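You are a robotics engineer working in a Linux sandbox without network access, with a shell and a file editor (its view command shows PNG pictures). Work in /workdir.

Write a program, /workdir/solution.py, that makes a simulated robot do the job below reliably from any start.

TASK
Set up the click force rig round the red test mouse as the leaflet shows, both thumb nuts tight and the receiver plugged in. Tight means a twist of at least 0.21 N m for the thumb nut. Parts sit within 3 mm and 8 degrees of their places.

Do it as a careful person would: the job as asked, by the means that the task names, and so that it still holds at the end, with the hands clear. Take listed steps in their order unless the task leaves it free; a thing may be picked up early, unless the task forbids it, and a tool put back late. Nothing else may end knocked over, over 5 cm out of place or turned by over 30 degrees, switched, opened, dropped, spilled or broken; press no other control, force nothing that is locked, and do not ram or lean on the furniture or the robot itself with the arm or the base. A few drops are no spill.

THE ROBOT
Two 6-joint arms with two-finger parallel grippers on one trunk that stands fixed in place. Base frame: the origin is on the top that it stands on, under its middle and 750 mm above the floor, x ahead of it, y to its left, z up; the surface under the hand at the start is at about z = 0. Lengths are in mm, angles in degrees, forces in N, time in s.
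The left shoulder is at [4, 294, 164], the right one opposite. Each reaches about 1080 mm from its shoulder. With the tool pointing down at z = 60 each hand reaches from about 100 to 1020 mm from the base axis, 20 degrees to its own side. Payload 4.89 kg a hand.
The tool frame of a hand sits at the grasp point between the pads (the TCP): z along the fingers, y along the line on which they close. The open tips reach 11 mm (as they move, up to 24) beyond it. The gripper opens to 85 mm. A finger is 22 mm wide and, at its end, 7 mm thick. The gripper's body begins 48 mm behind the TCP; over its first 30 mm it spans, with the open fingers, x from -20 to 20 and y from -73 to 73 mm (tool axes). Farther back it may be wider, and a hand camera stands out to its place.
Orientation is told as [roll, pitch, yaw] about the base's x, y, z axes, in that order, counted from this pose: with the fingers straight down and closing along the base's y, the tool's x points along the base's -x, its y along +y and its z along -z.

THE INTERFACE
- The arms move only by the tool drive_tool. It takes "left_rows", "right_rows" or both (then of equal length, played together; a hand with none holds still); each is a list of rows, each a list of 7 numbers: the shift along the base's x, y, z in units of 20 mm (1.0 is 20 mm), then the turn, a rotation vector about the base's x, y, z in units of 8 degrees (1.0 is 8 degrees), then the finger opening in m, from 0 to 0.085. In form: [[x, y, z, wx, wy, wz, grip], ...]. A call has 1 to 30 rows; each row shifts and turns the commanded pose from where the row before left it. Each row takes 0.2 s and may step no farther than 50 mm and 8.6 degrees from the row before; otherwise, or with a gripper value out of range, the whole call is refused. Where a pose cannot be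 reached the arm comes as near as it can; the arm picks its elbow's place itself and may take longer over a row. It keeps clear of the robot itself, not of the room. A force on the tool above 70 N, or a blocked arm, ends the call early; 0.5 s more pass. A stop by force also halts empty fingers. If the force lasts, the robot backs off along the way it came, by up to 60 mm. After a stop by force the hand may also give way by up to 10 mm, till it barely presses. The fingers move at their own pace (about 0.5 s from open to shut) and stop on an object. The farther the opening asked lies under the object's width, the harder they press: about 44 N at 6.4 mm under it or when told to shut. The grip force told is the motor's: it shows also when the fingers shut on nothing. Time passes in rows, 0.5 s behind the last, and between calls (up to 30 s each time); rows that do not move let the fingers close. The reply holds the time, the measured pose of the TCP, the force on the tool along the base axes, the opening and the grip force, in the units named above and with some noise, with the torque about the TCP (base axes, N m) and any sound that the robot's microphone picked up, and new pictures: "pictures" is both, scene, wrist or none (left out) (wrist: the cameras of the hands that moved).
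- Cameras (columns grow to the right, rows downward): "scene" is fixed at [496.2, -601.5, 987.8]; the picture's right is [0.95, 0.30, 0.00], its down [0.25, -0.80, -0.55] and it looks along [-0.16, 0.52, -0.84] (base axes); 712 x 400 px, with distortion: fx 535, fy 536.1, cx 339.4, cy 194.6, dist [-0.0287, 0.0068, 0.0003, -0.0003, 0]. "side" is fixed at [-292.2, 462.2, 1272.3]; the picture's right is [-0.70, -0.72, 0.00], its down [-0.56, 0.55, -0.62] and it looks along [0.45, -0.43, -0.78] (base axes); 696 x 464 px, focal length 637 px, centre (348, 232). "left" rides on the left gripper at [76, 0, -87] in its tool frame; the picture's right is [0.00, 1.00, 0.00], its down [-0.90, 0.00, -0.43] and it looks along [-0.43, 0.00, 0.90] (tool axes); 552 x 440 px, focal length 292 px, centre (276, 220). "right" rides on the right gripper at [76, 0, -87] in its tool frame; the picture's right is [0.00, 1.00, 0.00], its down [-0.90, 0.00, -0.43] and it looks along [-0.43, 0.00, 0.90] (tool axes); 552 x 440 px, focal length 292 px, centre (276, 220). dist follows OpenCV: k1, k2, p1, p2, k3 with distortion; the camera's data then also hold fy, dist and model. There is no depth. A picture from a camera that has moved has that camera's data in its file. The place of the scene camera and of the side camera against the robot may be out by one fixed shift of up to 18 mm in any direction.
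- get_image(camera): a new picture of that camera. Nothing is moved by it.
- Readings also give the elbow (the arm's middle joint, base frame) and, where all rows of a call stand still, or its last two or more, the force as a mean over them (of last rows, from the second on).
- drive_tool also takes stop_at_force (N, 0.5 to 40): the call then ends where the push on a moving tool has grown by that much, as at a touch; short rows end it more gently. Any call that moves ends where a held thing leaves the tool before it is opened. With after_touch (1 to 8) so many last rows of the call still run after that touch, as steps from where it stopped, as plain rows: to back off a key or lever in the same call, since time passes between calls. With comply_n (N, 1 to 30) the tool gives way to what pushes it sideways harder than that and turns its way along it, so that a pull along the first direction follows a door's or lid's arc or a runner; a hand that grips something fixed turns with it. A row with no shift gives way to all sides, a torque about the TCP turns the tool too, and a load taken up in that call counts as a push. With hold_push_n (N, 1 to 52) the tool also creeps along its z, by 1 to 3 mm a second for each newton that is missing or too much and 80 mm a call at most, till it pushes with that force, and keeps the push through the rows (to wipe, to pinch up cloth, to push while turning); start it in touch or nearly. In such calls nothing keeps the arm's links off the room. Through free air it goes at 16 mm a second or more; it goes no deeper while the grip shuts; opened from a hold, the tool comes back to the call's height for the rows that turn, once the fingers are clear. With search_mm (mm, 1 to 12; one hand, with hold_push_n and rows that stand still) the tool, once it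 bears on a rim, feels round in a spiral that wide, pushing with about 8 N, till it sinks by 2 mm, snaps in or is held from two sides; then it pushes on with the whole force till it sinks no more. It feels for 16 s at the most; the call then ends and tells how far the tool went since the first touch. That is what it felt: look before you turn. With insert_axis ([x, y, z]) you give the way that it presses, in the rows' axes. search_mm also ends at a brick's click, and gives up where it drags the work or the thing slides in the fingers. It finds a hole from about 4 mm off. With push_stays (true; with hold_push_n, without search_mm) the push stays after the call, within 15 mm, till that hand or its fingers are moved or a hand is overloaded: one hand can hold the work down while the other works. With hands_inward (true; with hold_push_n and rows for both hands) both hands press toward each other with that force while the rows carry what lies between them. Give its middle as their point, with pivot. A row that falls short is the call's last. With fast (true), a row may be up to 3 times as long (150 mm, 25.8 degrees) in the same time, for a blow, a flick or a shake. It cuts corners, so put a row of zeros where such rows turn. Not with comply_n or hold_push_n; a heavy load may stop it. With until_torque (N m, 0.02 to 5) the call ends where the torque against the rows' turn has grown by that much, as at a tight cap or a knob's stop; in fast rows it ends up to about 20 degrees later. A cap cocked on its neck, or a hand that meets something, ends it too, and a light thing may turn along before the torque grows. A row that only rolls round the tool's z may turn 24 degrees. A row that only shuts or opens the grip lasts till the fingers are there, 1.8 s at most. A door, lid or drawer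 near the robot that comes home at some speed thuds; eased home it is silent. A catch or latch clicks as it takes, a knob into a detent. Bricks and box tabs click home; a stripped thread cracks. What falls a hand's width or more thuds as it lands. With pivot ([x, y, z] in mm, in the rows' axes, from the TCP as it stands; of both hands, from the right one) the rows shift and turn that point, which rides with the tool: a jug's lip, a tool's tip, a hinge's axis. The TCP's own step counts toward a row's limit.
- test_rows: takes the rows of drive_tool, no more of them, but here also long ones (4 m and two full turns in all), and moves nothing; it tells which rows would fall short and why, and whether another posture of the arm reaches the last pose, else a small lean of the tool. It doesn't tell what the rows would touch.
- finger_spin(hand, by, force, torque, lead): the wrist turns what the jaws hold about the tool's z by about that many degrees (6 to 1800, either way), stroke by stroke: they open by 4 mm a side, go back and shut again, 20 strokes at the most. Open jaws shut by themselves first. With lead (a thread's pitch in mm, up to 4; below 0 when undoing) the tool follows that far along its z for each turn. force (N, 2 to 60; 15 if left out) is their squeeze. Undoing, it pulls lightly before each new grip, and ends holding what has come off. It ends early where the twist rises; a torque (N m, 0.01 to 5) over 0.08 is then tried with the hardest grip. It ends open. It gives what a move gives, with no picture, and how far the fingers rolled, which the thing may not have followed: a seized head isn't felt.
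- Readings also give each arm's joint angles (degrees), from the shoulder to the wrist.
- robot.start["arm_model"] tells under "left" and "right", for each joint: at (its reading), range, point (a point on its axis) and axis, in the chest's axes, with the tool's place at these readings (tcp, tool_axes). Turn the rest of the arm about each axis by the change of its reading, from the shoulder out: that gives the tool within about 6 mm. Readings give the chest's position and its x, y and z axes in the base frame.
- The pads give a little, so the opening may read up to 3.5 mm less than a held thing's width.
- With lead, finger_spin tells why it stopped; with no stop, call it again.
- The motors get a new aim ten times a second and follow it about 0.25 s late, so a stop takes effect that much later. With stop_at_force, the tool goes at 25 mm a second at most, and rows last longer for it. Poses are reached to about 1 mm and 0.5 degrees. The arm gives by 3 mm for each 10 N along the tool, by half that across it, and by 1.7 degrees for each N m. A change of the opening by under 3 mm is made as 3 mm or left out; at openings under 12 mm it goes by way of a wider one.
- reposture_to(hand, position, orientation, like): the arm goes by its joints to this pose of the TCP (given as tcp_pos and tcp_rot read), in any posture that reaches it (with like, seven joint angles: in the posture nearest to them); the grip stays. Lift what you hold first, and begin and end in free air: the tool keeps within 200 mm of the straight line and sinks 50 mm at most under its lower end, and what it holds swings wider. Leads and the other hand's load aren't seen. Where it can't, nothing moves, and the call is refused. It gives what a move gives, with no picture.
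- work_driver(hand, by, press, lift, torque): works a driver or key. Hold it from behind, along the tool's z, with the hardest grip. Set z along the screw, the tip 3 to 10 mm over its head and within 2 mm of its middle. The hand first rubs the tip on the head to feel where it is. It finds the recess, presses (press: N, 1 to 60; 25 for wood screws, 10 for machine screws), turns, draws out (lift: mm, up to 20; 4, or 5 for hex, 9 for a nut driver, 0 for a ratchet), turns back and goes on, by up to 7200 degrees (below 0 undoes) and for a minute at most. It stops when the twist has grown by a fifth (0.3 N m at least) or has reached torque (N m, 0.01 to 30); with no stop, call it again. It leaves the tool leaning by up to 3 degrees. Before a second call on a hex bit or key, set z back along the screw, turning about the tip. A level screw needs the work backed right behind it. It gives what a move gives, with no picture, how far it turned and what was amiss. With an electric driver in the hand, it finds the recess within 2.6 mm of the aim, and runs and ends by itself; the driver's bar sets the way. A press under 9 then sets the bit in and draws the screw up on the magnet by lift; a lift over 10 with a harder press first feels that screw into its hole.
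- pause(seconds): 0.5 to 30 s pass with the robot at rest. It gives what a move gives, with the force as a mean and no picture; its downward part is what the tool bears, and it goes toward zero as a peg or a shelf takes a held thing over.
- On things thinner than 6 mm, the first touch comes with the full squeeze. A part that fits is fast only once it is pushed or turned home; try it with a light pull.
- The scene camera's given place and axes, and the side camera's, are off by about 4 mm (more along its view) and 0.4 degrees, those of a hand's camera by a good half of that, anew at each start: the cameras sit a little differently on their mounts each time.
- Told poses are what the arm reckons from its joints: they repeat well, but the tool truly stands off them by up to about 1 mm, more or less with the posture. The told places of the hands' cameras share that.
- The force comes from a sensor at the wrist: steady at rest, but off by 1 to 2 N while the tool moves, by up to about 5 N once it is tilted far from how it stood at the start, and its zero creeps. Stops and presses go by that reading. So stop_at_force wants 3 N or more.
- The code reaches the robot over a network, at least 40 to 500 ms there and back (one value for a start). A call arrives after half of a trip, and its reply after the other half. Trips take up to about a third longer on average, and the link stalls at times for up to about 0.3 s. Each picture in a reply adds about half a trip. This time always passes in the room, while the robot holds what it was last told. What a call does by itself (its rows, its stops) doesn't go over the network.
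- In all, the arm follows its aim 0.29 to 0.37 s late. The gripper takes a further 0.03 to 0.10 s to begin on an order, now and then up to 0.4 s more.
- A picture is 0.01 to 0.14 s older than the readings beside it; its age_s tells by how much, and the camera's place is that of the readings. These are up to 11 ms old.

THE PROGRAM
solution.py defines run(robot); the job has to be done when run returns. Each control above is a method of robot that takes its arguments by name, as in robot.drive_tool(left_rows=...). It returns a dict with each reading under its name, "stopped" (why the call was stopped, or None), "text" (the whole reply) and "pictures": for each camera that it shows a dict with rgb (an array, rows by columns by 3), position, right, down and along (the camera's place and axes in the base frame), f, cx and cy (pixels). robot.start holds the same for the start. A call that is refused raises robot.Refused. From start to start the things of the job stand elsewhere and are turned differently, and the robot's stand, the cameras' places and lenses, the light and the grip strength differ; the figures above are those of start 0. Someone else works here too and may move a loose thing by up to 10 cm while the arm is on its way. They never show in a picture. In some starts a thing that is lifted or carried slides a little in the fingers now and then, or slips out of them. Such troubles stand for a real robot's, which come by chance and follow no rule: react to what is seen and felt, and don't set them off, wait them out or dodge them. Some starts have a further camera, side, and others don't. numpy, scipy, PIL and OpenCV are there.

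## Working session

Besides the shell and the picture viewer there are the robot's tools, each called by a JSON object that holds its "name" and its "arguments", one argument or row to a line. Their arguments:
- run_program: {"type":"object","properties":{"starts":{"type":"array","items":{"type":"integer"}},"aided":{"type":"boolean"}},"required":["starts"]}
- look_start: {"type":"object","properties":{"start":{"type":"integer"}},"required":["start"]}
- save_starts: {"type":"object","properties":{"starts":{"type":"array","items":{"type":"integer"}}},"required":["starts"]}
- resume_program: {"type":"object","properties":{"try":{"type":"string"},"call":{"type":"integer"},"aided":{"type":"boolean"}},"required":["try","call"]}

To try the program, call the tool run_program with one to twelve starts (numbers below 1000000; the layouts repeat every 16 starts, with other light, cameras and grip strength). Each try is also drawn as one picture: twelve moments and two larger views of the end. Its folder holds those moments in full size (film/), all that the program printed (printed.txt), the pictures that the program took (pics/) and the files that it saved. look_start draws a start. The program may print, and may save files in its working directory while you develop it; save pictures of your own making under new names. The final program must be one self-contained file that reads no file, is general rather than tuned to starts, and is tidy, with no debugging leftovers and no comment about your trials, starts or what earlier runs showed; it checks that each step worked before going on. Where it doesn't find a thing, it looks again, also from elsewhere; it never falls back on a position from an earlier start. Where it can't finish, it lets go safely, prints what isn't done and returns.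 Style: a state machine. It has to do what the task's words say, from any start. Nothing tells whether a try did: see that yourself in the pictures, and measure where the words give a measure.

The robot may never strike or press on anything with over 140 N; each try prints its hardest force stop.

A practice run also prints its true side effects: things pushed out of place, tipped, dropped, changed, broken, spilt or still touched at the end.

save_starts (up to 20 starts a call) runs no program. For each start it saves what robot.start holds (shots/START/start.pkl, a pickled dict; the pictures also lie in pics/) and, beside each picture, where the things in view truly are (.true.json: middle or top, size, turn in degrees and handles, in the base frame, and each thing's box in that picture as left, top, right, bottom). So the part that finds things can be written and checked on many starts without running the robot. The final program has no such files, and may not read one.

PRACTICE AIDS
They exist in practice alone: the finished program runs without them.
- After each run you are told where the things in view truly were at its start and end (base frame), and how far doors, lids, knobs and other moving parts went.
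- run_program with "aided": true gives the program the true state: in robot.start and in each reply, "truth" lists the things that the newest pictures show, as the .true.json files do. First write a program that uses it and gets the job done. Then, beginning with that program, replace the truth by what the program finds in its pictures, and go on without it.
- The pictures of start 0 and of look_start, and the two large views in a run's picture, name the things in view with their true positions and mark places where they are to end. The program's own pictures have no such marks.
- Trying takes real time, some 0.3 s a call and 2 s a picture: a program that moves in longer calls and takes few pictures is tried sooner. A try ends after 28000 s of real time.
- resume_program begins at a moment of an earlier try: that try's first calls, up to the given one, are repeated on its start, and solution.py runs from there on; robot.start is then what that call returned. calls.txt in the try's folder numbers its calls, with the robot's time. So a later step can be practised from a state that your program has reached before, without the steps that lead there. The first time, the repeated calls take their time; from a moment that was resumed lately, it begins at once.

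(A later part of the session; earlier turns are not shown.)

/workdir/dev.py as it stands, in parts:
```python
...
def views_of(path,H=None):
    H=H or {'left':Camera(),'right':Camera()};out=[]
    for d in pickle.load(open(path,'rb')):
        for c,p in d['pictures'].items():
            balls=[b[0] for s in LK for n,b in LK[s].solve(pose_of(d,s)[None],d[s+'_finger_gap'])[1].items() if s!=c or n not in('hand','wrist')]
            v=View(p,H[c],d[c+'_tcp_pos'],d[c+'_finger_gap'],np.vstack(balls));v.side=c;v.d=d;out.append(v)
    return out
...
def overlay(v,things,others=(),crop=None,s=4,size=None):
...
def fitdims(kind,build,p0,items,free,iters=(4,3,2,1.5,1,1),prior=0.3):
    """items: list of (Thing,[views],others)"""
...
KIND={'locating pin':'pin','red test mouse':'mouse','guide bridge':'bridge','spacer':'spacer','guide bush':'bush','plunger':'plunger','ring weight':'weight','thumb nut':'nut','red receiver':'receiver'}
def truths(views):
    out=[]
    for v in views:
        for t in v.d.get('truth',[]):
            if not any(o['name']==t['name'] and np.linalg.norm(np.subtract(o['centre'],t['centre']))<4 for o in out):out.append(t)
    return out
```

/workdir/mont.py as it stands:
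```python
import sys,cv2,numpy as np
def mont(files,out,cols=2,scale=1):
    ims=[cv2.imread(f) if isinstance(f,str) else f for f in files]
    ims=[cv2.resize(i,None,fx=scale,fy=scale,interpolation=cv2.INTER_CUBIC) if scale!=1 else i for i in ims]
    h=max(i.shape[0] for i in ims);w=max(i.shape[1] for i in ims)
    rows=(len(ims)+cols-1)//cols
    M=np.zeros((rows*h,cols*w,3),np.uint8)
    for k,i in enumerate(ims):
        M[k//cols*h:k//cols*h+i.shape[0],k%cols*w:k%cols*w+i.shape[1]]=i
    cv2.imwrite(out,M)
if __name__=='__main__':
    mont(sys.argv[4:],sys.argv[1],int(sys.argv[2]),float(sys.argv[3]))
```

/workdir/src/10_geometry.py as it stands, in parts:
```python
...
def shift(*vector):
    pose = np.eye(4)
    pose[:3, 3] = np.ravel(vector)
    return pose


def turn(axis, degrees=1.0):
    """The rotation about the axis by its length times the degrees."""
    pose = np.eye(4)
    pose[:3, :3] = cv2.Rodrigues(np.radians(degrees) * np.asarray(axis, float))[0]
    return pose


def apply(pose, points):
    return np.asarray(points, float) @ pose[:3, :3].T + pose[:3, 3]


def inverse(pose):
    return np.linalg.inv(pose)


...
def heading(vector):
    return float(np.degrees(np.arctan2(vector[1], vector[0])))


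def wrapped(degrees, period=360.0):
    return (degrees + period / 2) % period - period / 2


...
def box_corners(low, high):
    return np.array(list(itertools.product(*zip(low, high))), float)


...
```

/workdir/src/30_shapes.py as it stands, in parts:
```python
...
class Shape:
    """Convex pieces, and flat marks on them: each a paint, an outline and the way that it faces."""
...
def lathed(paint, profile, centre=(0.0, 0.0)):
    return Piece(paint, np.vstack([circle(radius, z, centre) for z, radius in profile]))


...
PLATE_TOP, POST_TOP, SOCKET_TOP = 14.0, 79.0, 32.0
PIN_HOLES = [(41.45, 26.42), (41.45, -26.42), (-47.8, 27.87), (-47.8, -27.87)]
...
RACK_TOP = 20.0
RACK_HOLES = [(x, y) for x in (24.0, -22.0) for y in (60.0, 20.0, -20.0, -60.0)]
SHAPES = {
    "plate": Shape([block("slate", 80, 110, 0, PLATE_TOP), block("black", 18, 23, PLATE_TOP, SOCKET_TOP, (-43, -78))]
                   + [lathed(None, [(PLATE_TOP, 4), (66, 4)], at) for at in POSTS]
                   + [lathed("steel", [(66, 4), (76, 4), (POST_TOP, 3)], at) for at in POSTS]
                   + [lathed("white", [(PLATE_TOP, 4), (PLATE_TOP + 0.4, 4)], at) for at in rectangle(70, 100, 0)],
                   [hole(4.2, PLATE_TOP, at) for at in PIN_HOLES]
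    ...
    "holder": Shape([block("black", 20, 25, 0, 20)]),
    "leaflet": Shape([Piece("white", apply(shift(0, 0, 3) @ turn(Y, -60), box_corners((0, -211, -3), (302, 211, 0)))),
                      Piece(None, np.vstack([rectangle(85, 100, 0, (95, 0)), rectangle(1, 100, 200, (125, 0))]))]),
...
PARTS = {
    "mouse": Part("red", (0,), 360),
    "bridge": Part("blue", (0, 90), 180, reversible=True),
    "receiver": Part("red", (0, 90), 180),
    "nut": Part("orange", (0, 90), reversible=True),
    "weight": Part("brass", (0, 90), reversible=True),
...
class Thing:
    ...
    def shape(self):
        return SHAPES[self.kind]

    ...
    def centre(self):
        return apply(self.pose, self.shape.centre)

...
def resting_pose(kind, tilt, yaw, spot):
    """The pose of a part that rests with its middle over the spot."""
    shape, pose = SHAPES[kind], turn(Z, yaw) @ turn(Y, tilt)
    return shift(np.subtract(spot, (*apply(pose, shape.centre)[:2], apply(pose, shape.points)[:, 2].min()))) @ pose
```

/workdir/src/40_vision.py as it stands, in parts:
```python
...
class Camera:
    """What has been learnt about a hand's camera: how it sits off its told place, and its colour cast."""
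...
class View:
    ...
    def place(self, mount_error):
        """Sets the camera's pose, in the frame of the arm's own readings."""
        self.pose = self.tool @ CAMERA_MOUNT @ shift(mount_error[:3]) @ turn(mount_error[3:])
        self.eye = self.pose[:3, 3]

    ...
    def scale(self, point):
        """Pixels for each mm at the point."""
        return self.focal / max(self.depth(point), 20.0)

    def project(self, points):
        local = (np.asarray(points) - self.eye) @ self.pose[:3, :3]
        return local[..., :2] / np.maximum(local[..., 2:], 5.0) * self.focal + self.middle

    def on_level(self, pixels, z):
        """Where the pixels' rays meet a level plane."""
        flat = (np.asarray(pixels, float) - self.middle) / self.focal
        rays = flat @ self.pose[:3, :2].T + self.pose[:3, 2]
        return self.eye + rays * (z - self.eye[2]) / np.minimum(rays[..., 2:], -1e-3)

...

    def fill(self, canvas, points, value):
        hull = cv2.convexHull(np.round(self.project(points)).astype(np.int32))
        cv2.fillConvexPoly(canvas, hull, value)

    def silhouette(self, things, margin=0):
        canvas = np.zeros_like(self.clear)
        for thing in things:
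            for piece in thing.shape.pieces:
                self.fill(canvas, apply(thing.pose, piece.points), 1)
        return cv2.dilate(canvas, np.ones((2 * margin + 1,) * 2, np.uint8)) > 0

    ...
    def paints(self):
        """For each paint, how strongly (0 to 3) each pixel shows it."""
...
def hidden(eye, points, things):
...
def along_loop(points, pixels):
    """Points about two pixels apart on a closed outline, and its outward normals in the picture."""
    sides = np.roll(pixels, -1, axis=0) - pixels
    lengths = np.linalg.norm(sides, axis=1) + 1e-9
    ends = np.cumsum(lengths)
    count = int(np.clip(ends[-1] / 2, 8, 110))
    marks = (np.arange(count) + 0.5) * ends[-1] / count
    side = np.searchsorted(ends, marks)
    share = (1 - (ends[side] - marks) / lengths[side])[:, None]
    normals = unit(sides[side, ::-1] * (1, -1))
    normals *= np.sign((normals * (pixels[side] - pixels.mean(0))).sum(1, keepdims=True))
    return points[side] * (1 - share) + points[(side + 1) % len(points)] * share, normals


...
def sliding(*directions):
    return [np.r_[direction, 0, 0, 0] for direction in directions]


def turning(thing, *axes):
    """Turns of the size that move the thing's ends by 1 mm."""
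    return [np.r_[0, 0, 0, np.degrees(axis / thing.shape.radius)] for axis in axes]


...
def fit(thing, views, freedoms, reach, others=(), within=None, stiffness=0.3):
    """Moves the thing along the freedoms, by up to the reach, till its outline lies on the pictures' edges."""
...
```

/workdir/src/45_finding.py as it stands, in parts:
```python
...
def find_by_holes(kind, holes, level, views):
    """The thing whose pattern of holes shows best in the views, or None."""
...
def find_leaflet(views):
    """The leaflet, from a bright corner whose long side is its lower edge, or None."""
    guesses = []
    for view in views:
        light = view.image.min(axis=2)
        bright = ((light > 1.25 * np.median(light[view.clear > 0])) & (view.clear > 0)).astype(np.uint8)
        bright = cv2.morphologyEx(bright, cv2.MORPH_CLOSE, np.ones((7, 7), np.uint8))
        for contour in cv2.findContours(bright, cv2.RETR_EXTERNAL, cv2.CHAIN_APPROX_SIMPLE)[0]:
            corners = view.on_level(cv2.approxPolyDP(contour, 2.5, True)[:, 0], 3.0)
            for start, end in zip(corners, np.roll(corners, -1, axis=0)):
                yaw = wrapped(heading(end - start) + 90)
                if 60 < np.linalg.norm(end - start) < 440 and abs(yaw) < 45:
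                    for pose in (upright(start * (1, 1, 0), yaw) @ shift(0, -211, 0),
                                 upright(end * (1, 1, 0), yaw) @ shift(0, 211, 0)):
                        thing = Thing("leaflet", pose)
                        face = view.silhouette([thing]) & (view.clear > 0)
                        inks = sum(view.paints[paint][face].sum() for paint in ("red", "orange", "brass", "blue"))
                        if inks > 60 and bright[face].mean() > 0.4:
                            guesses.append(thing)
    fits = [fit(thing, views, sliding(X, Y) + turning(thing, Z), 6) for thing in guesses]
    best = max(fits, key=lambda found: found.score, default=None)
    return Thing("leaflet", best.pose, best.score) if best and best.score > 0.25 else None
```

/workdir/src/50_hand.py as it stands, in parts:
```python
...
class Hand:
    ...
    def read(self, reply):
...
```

View /workdir/v/a.png

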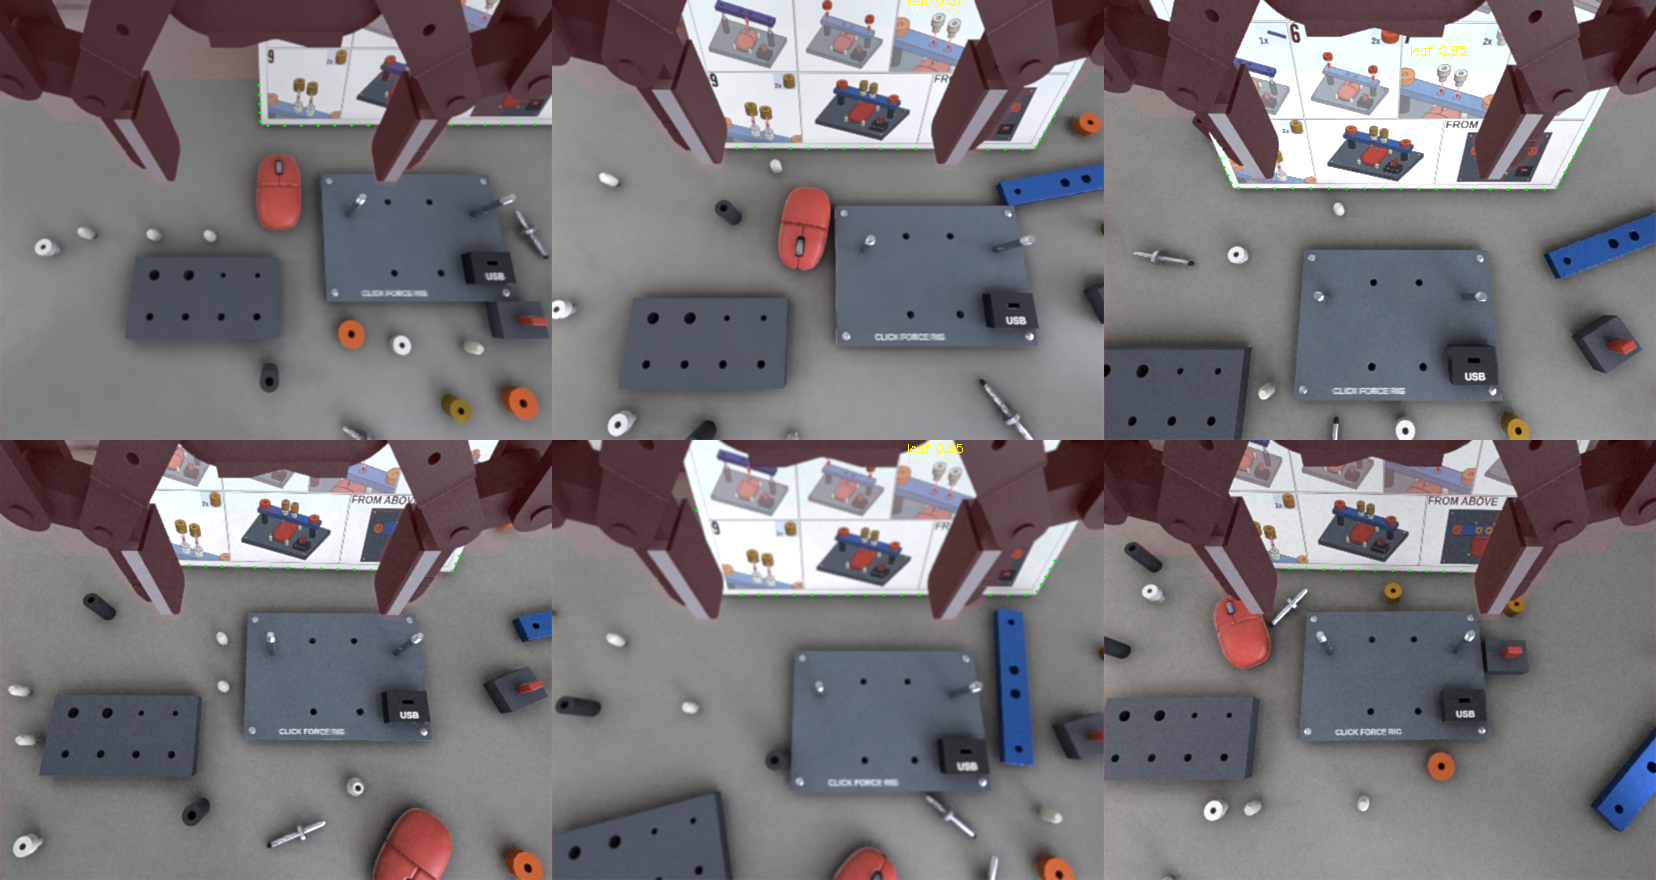

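```bash
cd /workdir && python - <<'E'
s=open('src/30_shapes.py').read()
s=s.replace("shift(0, 0, 3) @ turn(Y, -60), box_corners((0, -211, -3), (302, 211, 0))","shift(0, 0, 4) @ turn(Y, -60.3), box_corners((0, -210, -3), (302, 210, 0))")
open('src/30_shapes.py','w').write(s)
s=open('src/40_vision.py').read()
s=s.replace("count = int(np.clip(ends[-1] / 2, 8, 110))","count = int(np.clip(min(ends[-1] / 2, 70 + ends[-1] / 10), 8, 500))")
s=s.replace('Points about two pixels apart on','Points a few pixels apart on')
open('src/40_vision.py','w').write(s)
s=open('src/45_finding.py').read()
s=s.replace("211","210").replace("key=lambda found: found.score, default=None","key=lambda found: found.score ** 2 * found.edges, default=None")
open('src/45_finding.py','w').write(s)
E
cat > src/47_scene.py <<'E'
def blobs(view, paint, ignored):
    """Middle (pixels), length (mm) and heading of each patch of the paint."""
    for strength in range(1, int(view.paints[paint].max()) + 1):
        mask = ((view.paints[paint] >= strength) & ~ignored).astype(np.uint8)
        mask = cv2.morphologyEx(mask, cv2.MORPH_CLOSE, np.ones((3, 3), np.uint8))
        for contour in cv2.findContours(mask, cv2.RETR_EXTERNAL, cv2.CHAIN_APPROX_NONE)[0]:
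            spots = view.on_level(contour[:, 0], 12.0)
            (x, y), sides, yaw = cv2.minAreaRect(spots[:, :2].astype(np.float32))
            if view.overlooks((x, y, 12.0)) and min(sides) > 3 and cv2.contourArea(contour) > 0.25 * max(sides) * 6:
                yield view.project((x, y, 12.0)), max(sides), yaw + 90 * (sides[1] > sides[0])


def level_freedoms(thing):
    """The ways in which a thing at rest on a level surface can be out of place."""
    is_round = thing.kind in PARTS and not PARTS[thing.kind].symmetry and abs(thing.pose[2, 2]) > 0.999
    return sliding(X, Y) + ([] if is_round else turning(thing, Z))


def overlap(first, second):
    """How deep two things would lie in each other."""
    if np.linalg.norm(first.centre - second.centre) > first.shape.radius + second.shape.radius:
        return 0.0
    small, large = sorted((first, second), key=lambda thing: thing.shape.radius)
    points = apply(inverse(large.pose) @ small.pose, np.vstack([small.shape.skin, small.shape.centre]))
    return max(-(points @ piece.planes[:, :3].T + piece.planes[:, 3]).max(axis=1).min() for piece in large.shape.pieces)


class Scene:
    """Where everything is: the fittings of the workplace, the loose parts and the parts built into the rig."""
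    CREDIBLE, CERTAIN = 0.33, 0.62

    def __init__(self):
        self.fittings = {"mast": Thing("mast", np.eye(4))}
        self.loose, self.built = [], []

    @property
    def things(self):
        return [*self.fittings.values(), *self.built, *self.loose]

    def ground(self, point):
        """The height of the level surface under the point."""
        for kind in ("plate", "rack", "holder"):
            if kind in self.fittings:
                low, high = SHAPES[kind].boxes[0]
                local = apply(inverse(self.fittings[kind].pose), point)
                if (low < local)[:2].all() and (local < high)[:2].all():
                    return float(high[2])
        return 0.0

    def guesses(self, view, paint, middle, length, yaw):
        """The parts, each in every way that it can rest, that a patch of paint might be."""
        for kind, part in PARTS.items():
            if part.paint != paint or not 0.2 < length / (2 * SHAPES[kind].radius) < 1.5:
                continue
            for tilt, level in itertools.product(part.tilts, (0.0, PLATE_TOP, RACK_TOP)):
                in_holder = kind == "receiver" and tilt == 0
                height = apply(resting_pose(kind, tilt, 0, (0, 0, level + 9 * in_holder)), SHAPES[kind].centre)[2]
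                x, y, _ = view.on_level(middle, height)
                if level != (0.0 if in_holder else self.ground((x, y, 0))):
                    continue
                if in_holder:
                    yaws = range(-75, 90, 30)
                elif not part.symmetry and tilt % 180 == 0:
                    yaws = [0]
                else:
                    halved = part.reversible or (part.symmetry == 180 and tilt == 0)
                    yaws = yaw + 90 * (kind == "bridge") + np.arange(0, 180 if halved else 360,
                                                                      180 if SHAPES[kind].radius > 30 else 45)
                for angle in yaws:
                    yield Thing(kind, resting_pose(kind, tilt, angle, (x, y, level + 9 * in_holder)))

    def weigh(self, thing, views, reach, others):
        """The thing fitted to the views, scored by its edges and its paint; None where they show too little of it."""
        views = sorted((view for view in views if view.overlooks(thing.centre, thing.shape.radius)),
                       key=lambda view: np.linalg.norm(view.eye - thing.centre))[:4]
        found = fit(thing, views, level_freedoms(thing), reach, others)
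        if found.share < 0.4:
            return None
        result = Thing(thing.kind, found.pose, found.score * min(1.0, 0.5 + found.share / 1.6),
                       found.share * views[0].scale(thing.centre), thing.failures)
        if thing.kind in PARTS:
            shown = np.concatenate([view.paints[PARTS[thing.kind].paint][view.silhouette([result]) & (view.clear > 0)]
                                    for view in views])
            result.score *= min(1.0, np.count_nonzero(shown) / (0.3 * len(shown) + 1))
        return result

    def discover(self, views, known):
        """Parts that account for the patches of paint that nothing known accounts for."""
        found, standing = [], [*self.fittings.values(), *self.built]
        for view, paint in itertools.product(views, {part.paint for part in PARTS.values()}):
            ignored = view.silhouette([thing for thing in standing if thing.kind in ("leaflet", "mast")
                                       or thing.kind in PARTS and PARTS[thing.kind].paint == paint], margin=2)
            tried = []
            for middle, length, yaw in blobs(view, paint, ignored):
                sure = [thing for thing in known + found if thing.score > self.CERTAIN
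                        and (PARTS[thing.kind].paint == paint or paint in ("white", "black"))]
                if view.covers(sure, middle) or any(np.allclose(other, (*middle, length), atol=3) for other in tried):
                    continue
                tried.append((*middle, length))
                options = []
                for guess in self.guesses(view, paint, middle, length, yaw):
                    option = self.weigh(guess, [view], np.clip(guess.shape.radius / 4, 4, 12), standing)
                    if option and option.score > self.CREDIBLE:
                        options.append(option)
                        if option.score > 0.8:
                            break
                for option in sorted(options, key=lambda thing: -thing.score)[:3]:
                    option = self.weigh(option, views, 4, standing + [thing for thing in sure if overlap(thing, option) < 2])
                    if option and all(overlap(option, thing) < 2 for thing in standing if thing.kind != "holder"):
                        found.append(option)
        return found

    def update(self, views):
        """Brings the loose things up to date with what the views show."""
        unseen, seen = [], []
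        for thing in self.loose:
            again = self.weigh(thing, views, 4, self.things)
            if again is None:
                unseen.append(thing)
            else:
                seen.append(again)
        self.loose = []
        for thing in sorted(seen + unseen + self.discover(views, seen), key=lambda thing: -thing.score):
            if thing.score > self.CREDIBLE and all(overlap(thing, other) < 2 for other in self.loose):
                self.loose.append(thing)


E
python - <<'E'
s=open('/workdir/src/40_vision.py').read()
s=s.replace('''    def fill(self, canvas''','''    def overlooks(self, point, radius=0.0):
        """Whether the place lies in the picture, near and steeply enough under the camera to be made out."""
        ray, reach = np.subtract(point, self.eye), self.middle + radius * self.scale(point)
        return np.linalg.norm(ray) < min(520, -1.6 * ray[2]) and (np.abs(self.project(point) - self.middle) < reach).all()

    def covers(self, things, pixel):
        return hidden(self.eye, self.on_level([pixel], -50.0), things)[0]

    def fill(self, canvas''')
open('/workdir/src/40_vision.py','w').write(s)
E
cat > m2.py <<'E'
exec(open('dev.py').read())
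for s in [int(a) for a in sys.argv[1:]] or (16,19,22,26,27,28):
    H={k:Camera(np.load(f'runs/006_start{s}/k{k}.npy')) for k in ('left','right')}
    A=views_of(f'runs/006_start{s}/log.pkl',H);T=truths(A)
    S=[v for v in A if v.eye[2]>300]
    sc=Scene()
    sc.fittings['plate']=find_by_holes('plate',PIN_HOLES,14,S);sc.fittings['rack']=find_by_holes('rack',RACK_HOLES,20,S);sc.fittings['leaflet']=le=find_leaflet([v for v in S if v.tool[0,3]<400])
    t=time.time();sc.update(S);print(s,'time',round(time.time()-t,1),le.pose[:2,3],heading(le.pose[:3,0]))
    used=[];o=[]
    for th in sorted(sc.loose,key=lambda t:(t.kind,-t.score)):
        m=[t for t in T if np.linalg.norm(t['centre']-th.centre)<6 and KIND[t['name']]==th.kind and abs(t['tilt']-th.tilt)<5]
        if m and th.kind in('plunger','mouse'):
            d=wrapped(m[0]['yaw']+90-heading(th.pose[:3,0] if th.kind=='mouse' else -th.pose[:3,2]))
            if abs(d)>6:m=[];o.append('DIR')
        used+=m;o.append(f'{th.kind[:4]}{th.score:.2f}' if m else f'\n  ??{th.kind}{th.score:.2f}@{th.centre.round()}t{th.tilt:.0f}')
    print(' '.join(o));print('  missed',[(t['name'],t['centre']) for t in T if t not in used])
mont([overlay(v,sc.loose,sc.things,s=1) for v in S[:4]+S[5:9]],'v/a.png',3)
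E
python m2.py
```

```text
Traceback (most recent call last):
  File "/workdir/m2.py", line 8, in <module>
    t=time.time();sc.update(S);print(s,'time',round(time.time()-t,1),le.pose[:2,3],heading(le.pose[:3,0]))
                  ~~~~~~~~~^^^
  File "/workdir/src/47_scene.py", line 123, in update
    for thing in sorted(seen + unseen + self.discover(views, seen), key=lambda thing: -thing.score):
                                        ~~~~~~~~~~~~~^^^^^^^^^^^^^
  File "/workdir/src/47_scene.py", line 102, in discover
    option = self.weigh(guess, [view], np.clip(guess.shape.radius / 4, 4, 12), standing)
  File "/workdir/src/47_scene.py", line 76, in weigh
    found = fit(thing, views, level_freedoms(thing), reach, others)
  File "/workdir/src/40_vision.py", line 209, in fit
    for search in [reach] + [reach / 3] * (reach > 4) + [0.0]:
                            ~~~~~~~~~~~~^~~~~~~~~~~~~
TypeError: can't multiply sequence by non-int of type 'numpy.bool'
```

```bash
cd /workdir && sed -i 's|for search in \[reach\] + \[reach / 3\] \* (reach > 4) + \[0.0\]:|for search in [reach, reach / 3, 0.0] if reach > 4 else [reach, 0.0]:|' src/40_vision.py && OMP_NUM_THREADS=1 python m2.py
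```

```text
16 time 44.1 [ 521.22 -149.39] 0.5016383542311058
brid0.74 bush0.69 bush0.64 mous0.52 nut0.58 nut0.54 pin0.70 pin0.66 pin0.57 pin0.57 
  ??pin0.56@[ 14. 586.   6.]t90 
  ??pin0.55@[ 287. -734.    6.]t90 
  ??pin0.46@[ 280. -691.    6.]t90 
  ??pin0.43@[ 418. -767.    6.]t90 
  ??pin0.37@[226. 718.   6.]t90 
  ??pin0.36@[ 286. -128.   20.]t90 
  ??plunger0.51@[289. -92.  22.]t80 plun0.43 plun0.40 
  ??plunger0.37@[189. 540.   8.]t80 
  ??plunger0.37@[ 279. -735.    8.]t80 
  ??plunger0.34@[ 413. -754.    8.]t80 rece0.67 spac0.62 spac0.62 
  ??spacer0.54@[226. 582.  10.]t90 
  ??spacer0.36@[219. 690.  10.]t90 
  ??spacer0.34@[ 407. -700.   10.]t90 
  ??spacer0.34@[ 273. -718.   10.]t90 weig0.64 weig0.61
  missed []
19 time 44.7 [474.35 -27.2 ] 0.06291966295234418
brid0.60 bush0.74 bush0.70 mous0.61 
  ??nut0.58@[ 223. -373.    8.]t0 nut0.57 pin0.77 pin0.76 pin0.69 pin0.65 
  ??pin0.55@[ 234. -669.   14.]t0 
  ??pin0.55@[ 226. -732.   14.]t0 
  ??pin0.54@[ 218. -658.    6.]t90 
  ??pin0.48@[ 86. 636.   6.]t90 
  ??pin0.47@[ 367. -711.    6.]t90 
  ??pin0.38@[ 369. -687.    6.]t90 
  ??pin0.35@[ 706. -496.    6.]t90 
  ??pin0.34@[132. 593.   6.]t90 plun0.55 plun0.52 
  ??plunger0.50@[240. -42.  22.]t80 
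  ??plunger0.46@[234. -53.  22.]t80 
  ??plunger0.39@[542. 589.   8.]t80 
  ??plunger0.38@[522. 181.   8.]t80 
  ??plunger0.37@[ 361. -701.    8.]t80 rece0.58 spac0.80 spac0.79 
  ??spacer0.61@[164. 745.  10.]t90 
  ??spacer0.37@[ 237. -646.   10.]t90 
  ??spacer0.35@[ 289. -284.   10.]t90 weig0.60 weig0.58
  missed []
22 time 38.2 [422.76  20.74] -0.00041010834601671475
brid0.77 bush0.83 bush0.75 mous0.75 nut0.59 nut0.56 pin0.78 pin0.74 pin0.72 pin0.55 
  ??pin0.51@[ 167. -555.    6.]t90 
  ??pin0.43@[147. 738.   6.]t90 
  ??pin0.43@[ 430. -777.    6.]t90 
  ??pin0.36@[ 329. -469.   14.]t0 
  ??pin0.34@[ 603. -654.    6.]t90 
  ??pin0.34@[ 288. -495.    6.]t90 plun0.57 
  ??plunger0.46@[ 443. -669.    8.]t80 
  ??plunger0.44@[187.  46.  22.]t80 DIR 
  ??plunger0.43@[332. 301.   8.]t80 
  ??plunger0.38@[ 187. -538.    8.]t80 
  ??plunger0.38@[ 301. -655.    8.]t80 rece0.57 spac0.80 spac0.80 
  ??spacer0.43@[ 448. -655.   10.]t90 
  ??spacer0.41@[ 307. -632.   10.]t90 
  ??spacer0.40@[ 462. -763.   10.]t90 
  ??spacer0.33@[115. 380.  10.]t90 weig0.69 weig0.62
  missed [('plunger', [330.0, 299.0, 8.0])]
26 time 33.4 [512.55   4.56] -1.3325550770023025
brid0.51 bush0.81 bush0.62 
  ??bush0.56@[699. 201.   9.]t90 mous0.67 nut0.49 
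  ??nut0.46@[ 152. -221.    8.]t0 pin0.82 pin0.77 pin0.77 pin0.76 
  ??pin0.60@[183. 686.   6.]t90 
  ??pin0.52@[ 270. -606.    6.]t90 
  ??pin0.47@[ 286. -622.   14.]t0 
  ??pin0.40@[ 409. -661.    6.]t90 
  ??pin0.40@[ 284. -588.    6.]t90 
  ??pin0.37@[ 294. -610.   14.]t0 
  ??pin0.37@[285.  26.  20.]t90 
  ??pin0.37@[ 389. -551.    6.]t90 plun0.52 plun0.49 
  ??plunger0.49@[282.  -3.  22.]t80 
  ??plunger0.38@[585. 637.   8.]t80 
  ??plunger0.38@[ 85. 637.   8.]t80 
  ??plunger0.37@[233. 704.   8.]t80 rece0.58 spac0.90 spac0.72 
  ??spacer0.41@[ 415. -680.   10.]t90 
  ??spacer0.37@[274. 704.  10.]t90 weig0.47 weig0.41
  missed []
27 time 36.2 [471.5 -30.5] 0.07793865885364817
brid0.63 bush0.65 bush0.54 bush0.54 bush0.54 bush0.54 bush0.54 mous0.62 nut0.62 
  ??nut0.49@[ 151. -196.    8.]t0 pin0.66 pin0.64 
  ??pin0.60@[ 232. -618.    6.]t90 pin0.58 pin0.54 
  ??pin0.49@[ 365. -659.    6.]t90 
  ??pin0.39@[ 339. -550.    6.]t90 
  ??pin0.38@[ 216. -588.    6.]t90 
  ??pin0.34@[236.  23.  20.]t90 plun0.54 
  ??plunger0.44@[ 495. -718.    8.]t80 
  ??plunger0.43@[ 473. -187.    8.]t80 plun0.42 
  ??plunger0.42@[ 694. -501.    8.]t80 
  ??plunger0.39@[239.  -6.  22.]t80 
  ??plunger0.38@[ 360. -647.    8.]t80 
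  ??plunger0.37@[598. 636.   8.]t80 
  ??plunger0.35@[ 56. 635.   8.]t80 
  ??plunger0.35@[ 354. -705.    8.]t80 rece0.58 spac0.63 spac0.51 
  ??spacer0.44@[ 362. -679.   10.]t90 
  ??spacer0.38@[ 283. -241.   10.]t90 
  ??spacer0.34@[213. 706.  10.]t90 
  ??spacer0.34@[ 293. -275.   10.]t90 weig0.62 weig0.56
  missed []
28 time 40.8 [505.5  31.7] -1.592226771966298
brid0.62 bush0.83 bush0.67 
  ??bush0.37@[ 402. -606.    9.]t70 mous0.70 
  ??nut0.65@[250. -32.   8.]t0 nut0.54 pin0.76 pin0.74 pin0.73 pin0.70 
  ??pin0.55@[ 286. -570.   14.]t0 
  ??pin0.40@[285.  77.  20.]t90 
  ??pin0.38@[ 284. -583.    6.]t90 
  ??pin0.33@[ 277. -553.    6.]t90 DIR 
  ??plunger0.65@[449. 155.   8.]t80 plun0.62 
  ??plunger0.51@[288.  42.  22.]t80 
  ??plunger0.42@[229. 727.   8.]t80 
  ??plunger0.41@[506.  14.   8.]t80 
  ??plunger0.35@[ 399. -747.    8.]t80 
  ??plunger0.35@[197. 687.   8.]t80 rece0.68 spac0.89 spac0.86 
  ??spacer0.40@[ 408. -630.   10.]t90 weig0.67 weig0.61
  missed [('plunger', [449.0, 156.0, 8.0])]
```

```bash
cd /workdir && cat > m1.py <<'E'
exec(open('dev.py').read())
items=[];ims=[]
for s in (16,19,22,26,27,28):
    H={k:Camera(np.load(f'runs/006_start{s}/k{k}.npy')) for k in ('left','right')}
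    A=views_of(f'runs/006_start{s}/log.pkl',H);T=truths(A)
    for t in T:
        if t['name']!='plunger':continue
        for v in A:
            th=Thing('plunger',resting_pose('plunger',80.5,t['yaw']-90,(*t['centre'][:2],0)))
            if v.eye[2]<300 and v.overlooks(th.centre):
                f=fit(th,[v],level_freedoms(th),3);th.pose=f.pose;th.score=f.score
                if f.share>.9 and f.score>.3:items.append((th,[v],[]));print(s,round(f.score,2),apply(inverse(th.pose),t['centre']))
def pl(p):return Shape([lathed("black", [(0, 1), (1.5, 2.3), (p[0], 3)]), lathed("steel", [(p[0], p[1]), (p[2], p[1])]),
                      lathed("steel", [(p[2], p[4]), (p[3], p[4])]), lathed("steel", [(p[3], p[1]), (p[5]-3, p[1]), (p[5], 1.6)])])
#fitdims('plunger',pl,[4.5,3,37.5,41.5,9,69],items,level_freedoms)
mont([overlay(v[0],[th] if k else [],crop=(th.centre,42),size=400) for th,v,_ in items[:12:2] for k in (0,1)],'v/a.png',4)
E
python m1.py
```

```text
16 0.5 [ 0.1   0.67 32.76]
16 0.62 [ 0.08  0.97 32.68]
16 0.52 [ 0.23 -0.51 33.59]
16 0.44 [ 0.29 -0.31 33.9 ]
19 0.51 [-0.08  0.37 31.72]
19 0.48 [ 0.65 -0.62 36.06]
22 0.55 [ 0.43  0.31 34.76]
22 0.43 [ 0.45  1.19 34.87]
26 0.59 [-0.05  0.91 31.87]
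26 0.69 [ 0.09  1.14 32.74]
26 0.43 [-0.22  1.18 30.9 ]
27 0.44 [ 0.12 -0.34 32.92]
27 0.54 [ 0.21  0.16 33.45]
27 0.48 [ 0.12 -0.27 32.88]
28 0.34 [ 0.63  2.68 35.98]
```

View /workdir/v/a.png

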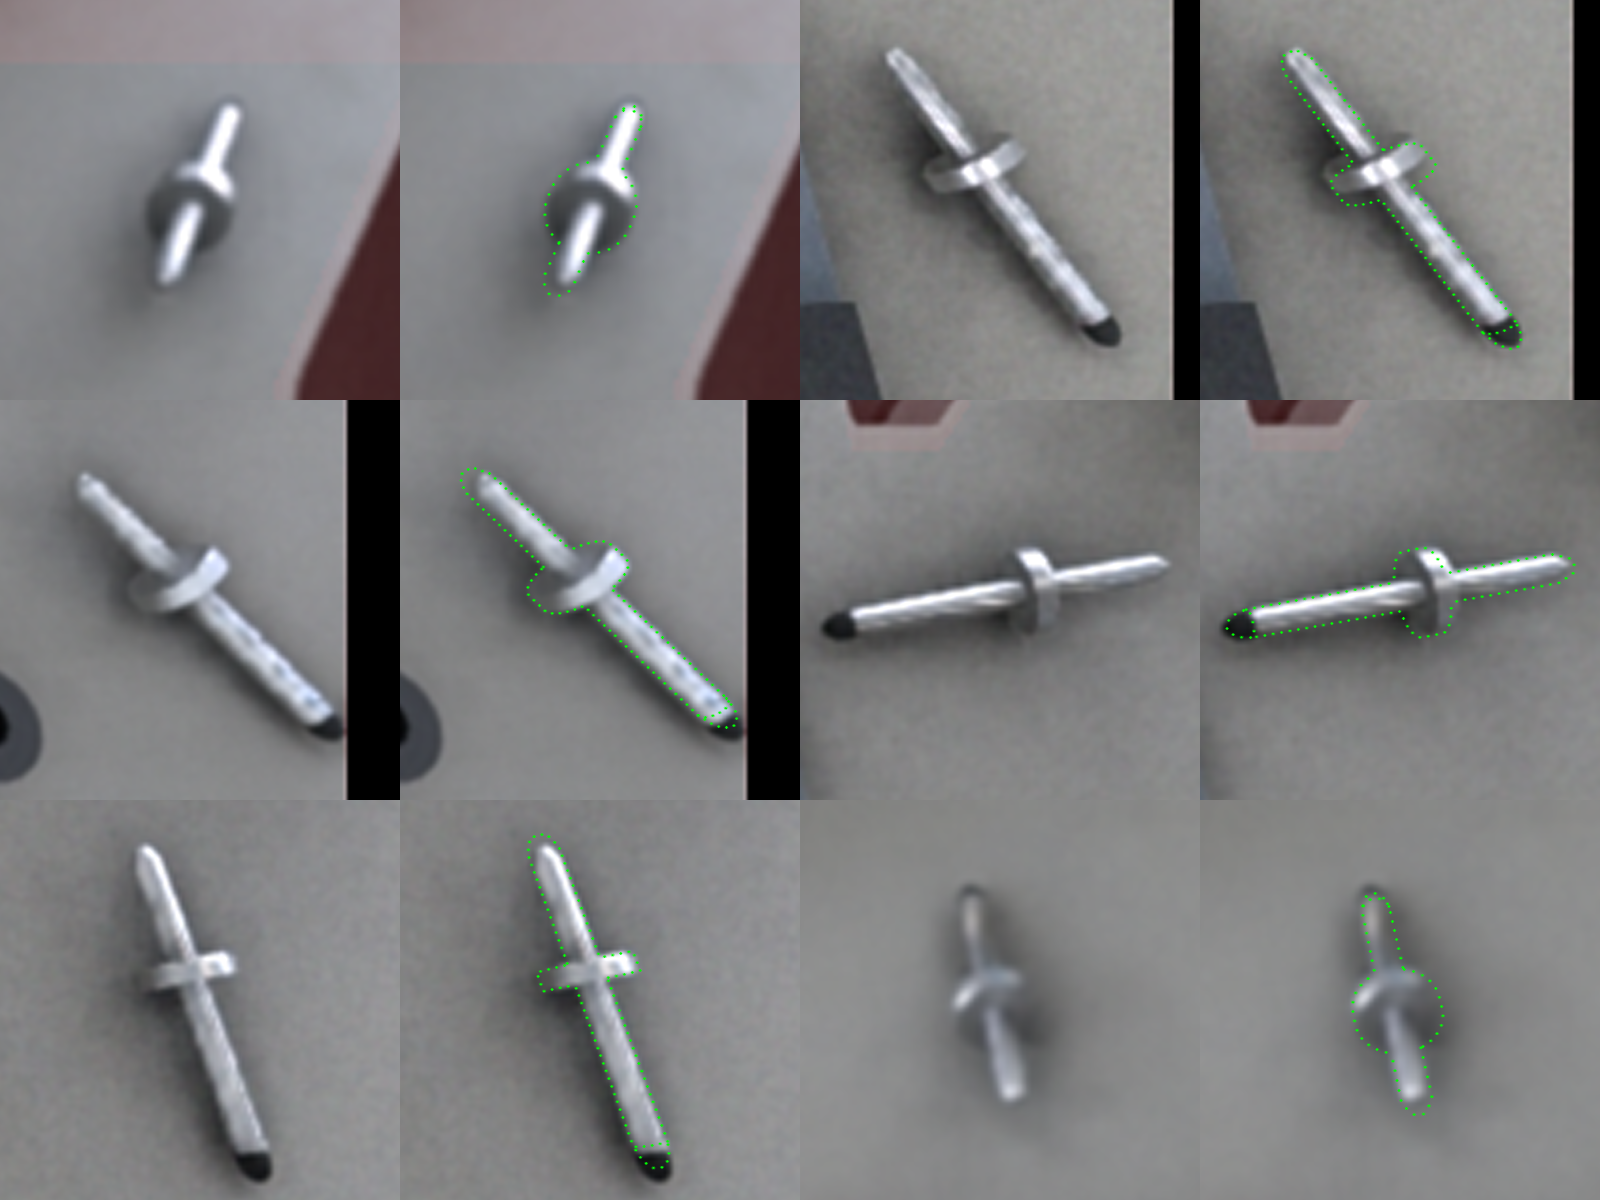

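```bash
cd /workdir && cat > m1.py <<'E'
exec(open('dev.py').read())
items=[];ims=[]
def pl(p):return Shape([lathed("black", [(0, 1), (1.5, 2.1), (p[0], 3)]), lathed("steel", [(p[0], p[1]), (p[2], p[1])]),
                      lathed("steel", [(p[2], p[4]), (p[3], p[4])]), lathed("steel", [(p[3], p[6]), (p[5]-3, p[6]), (p[5], 1.4)])])
p0=[5.4,3,41,45,9,69,2.8];SHAPES['plunger']=pl(p0)
for s in (16,19,22,26,27,28):
    H={k:Camera(np.load(f'runs/006_start{s}/k{k}.npy')) for k in ('left','right')}
    A=views_of(f'runs/006_start{s}/log.pkl',H);T=truths(A)
    for t in T:
        if t['name']!='plunger':continue
        for v in A:
            th=Thing('plunger',resting_pose('plunger',81,t['yaw']-90,(*t['centre'][:2],0)))
            if v.eye[2]<300 and v.overlooks(th.centre):
                f=fit(th,[v],level_freedoms(th),2);th.pose=f.pose;th.score=f.score
                if f.share>.9 and f.score>.3:items.append((th,[v],[]));print(s,round(f.score,2),apply(inverse(th.pose),t['centre']))
fitdims('plunger',pl,p0,items,level_freedoms,iters=(1.5,1,1))
mont([overlay(v[0],[th],crop=(th.centre,42),size=300) for th,v,_ in items[:10]],'v/a.png',5)
E
python m1.py
```

```text
16 0.54 [ 0.09  0.19 35.85]
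16 0.66 [ 0.1   0.85 35.96]
16 0.59 [-0.16 -0.13 34.29]
16 0.55 [-0.11 -0.21 34.63]
19 0.56 [-0.01  0.44 35.26]
19 0.57 [-0.2  -0.5  34.06]
22 0.59 [ 0.13  0.03 36.12]
22 0.47 [-0.16 -0.24 34.29]
26 0.7 [-0.03  0.9  35.12]
26 0.78 [ 0.    1.24 35.32]
26 0.51 [-0.06  1.32 34.95]
27 0.56 [ 0.03 -0.31 35.48]
27 0.59 [ 0.25  0.38 36.89]
27 0.52 [ 0.15 -0.71 36.28]
28 0.44 [-0.22 -1.53 33.91]
plunger [5.63, 2.49, 40.0, 44.21, 8.62, 68.77, 2.34] score 0.67 rms 0.314
```

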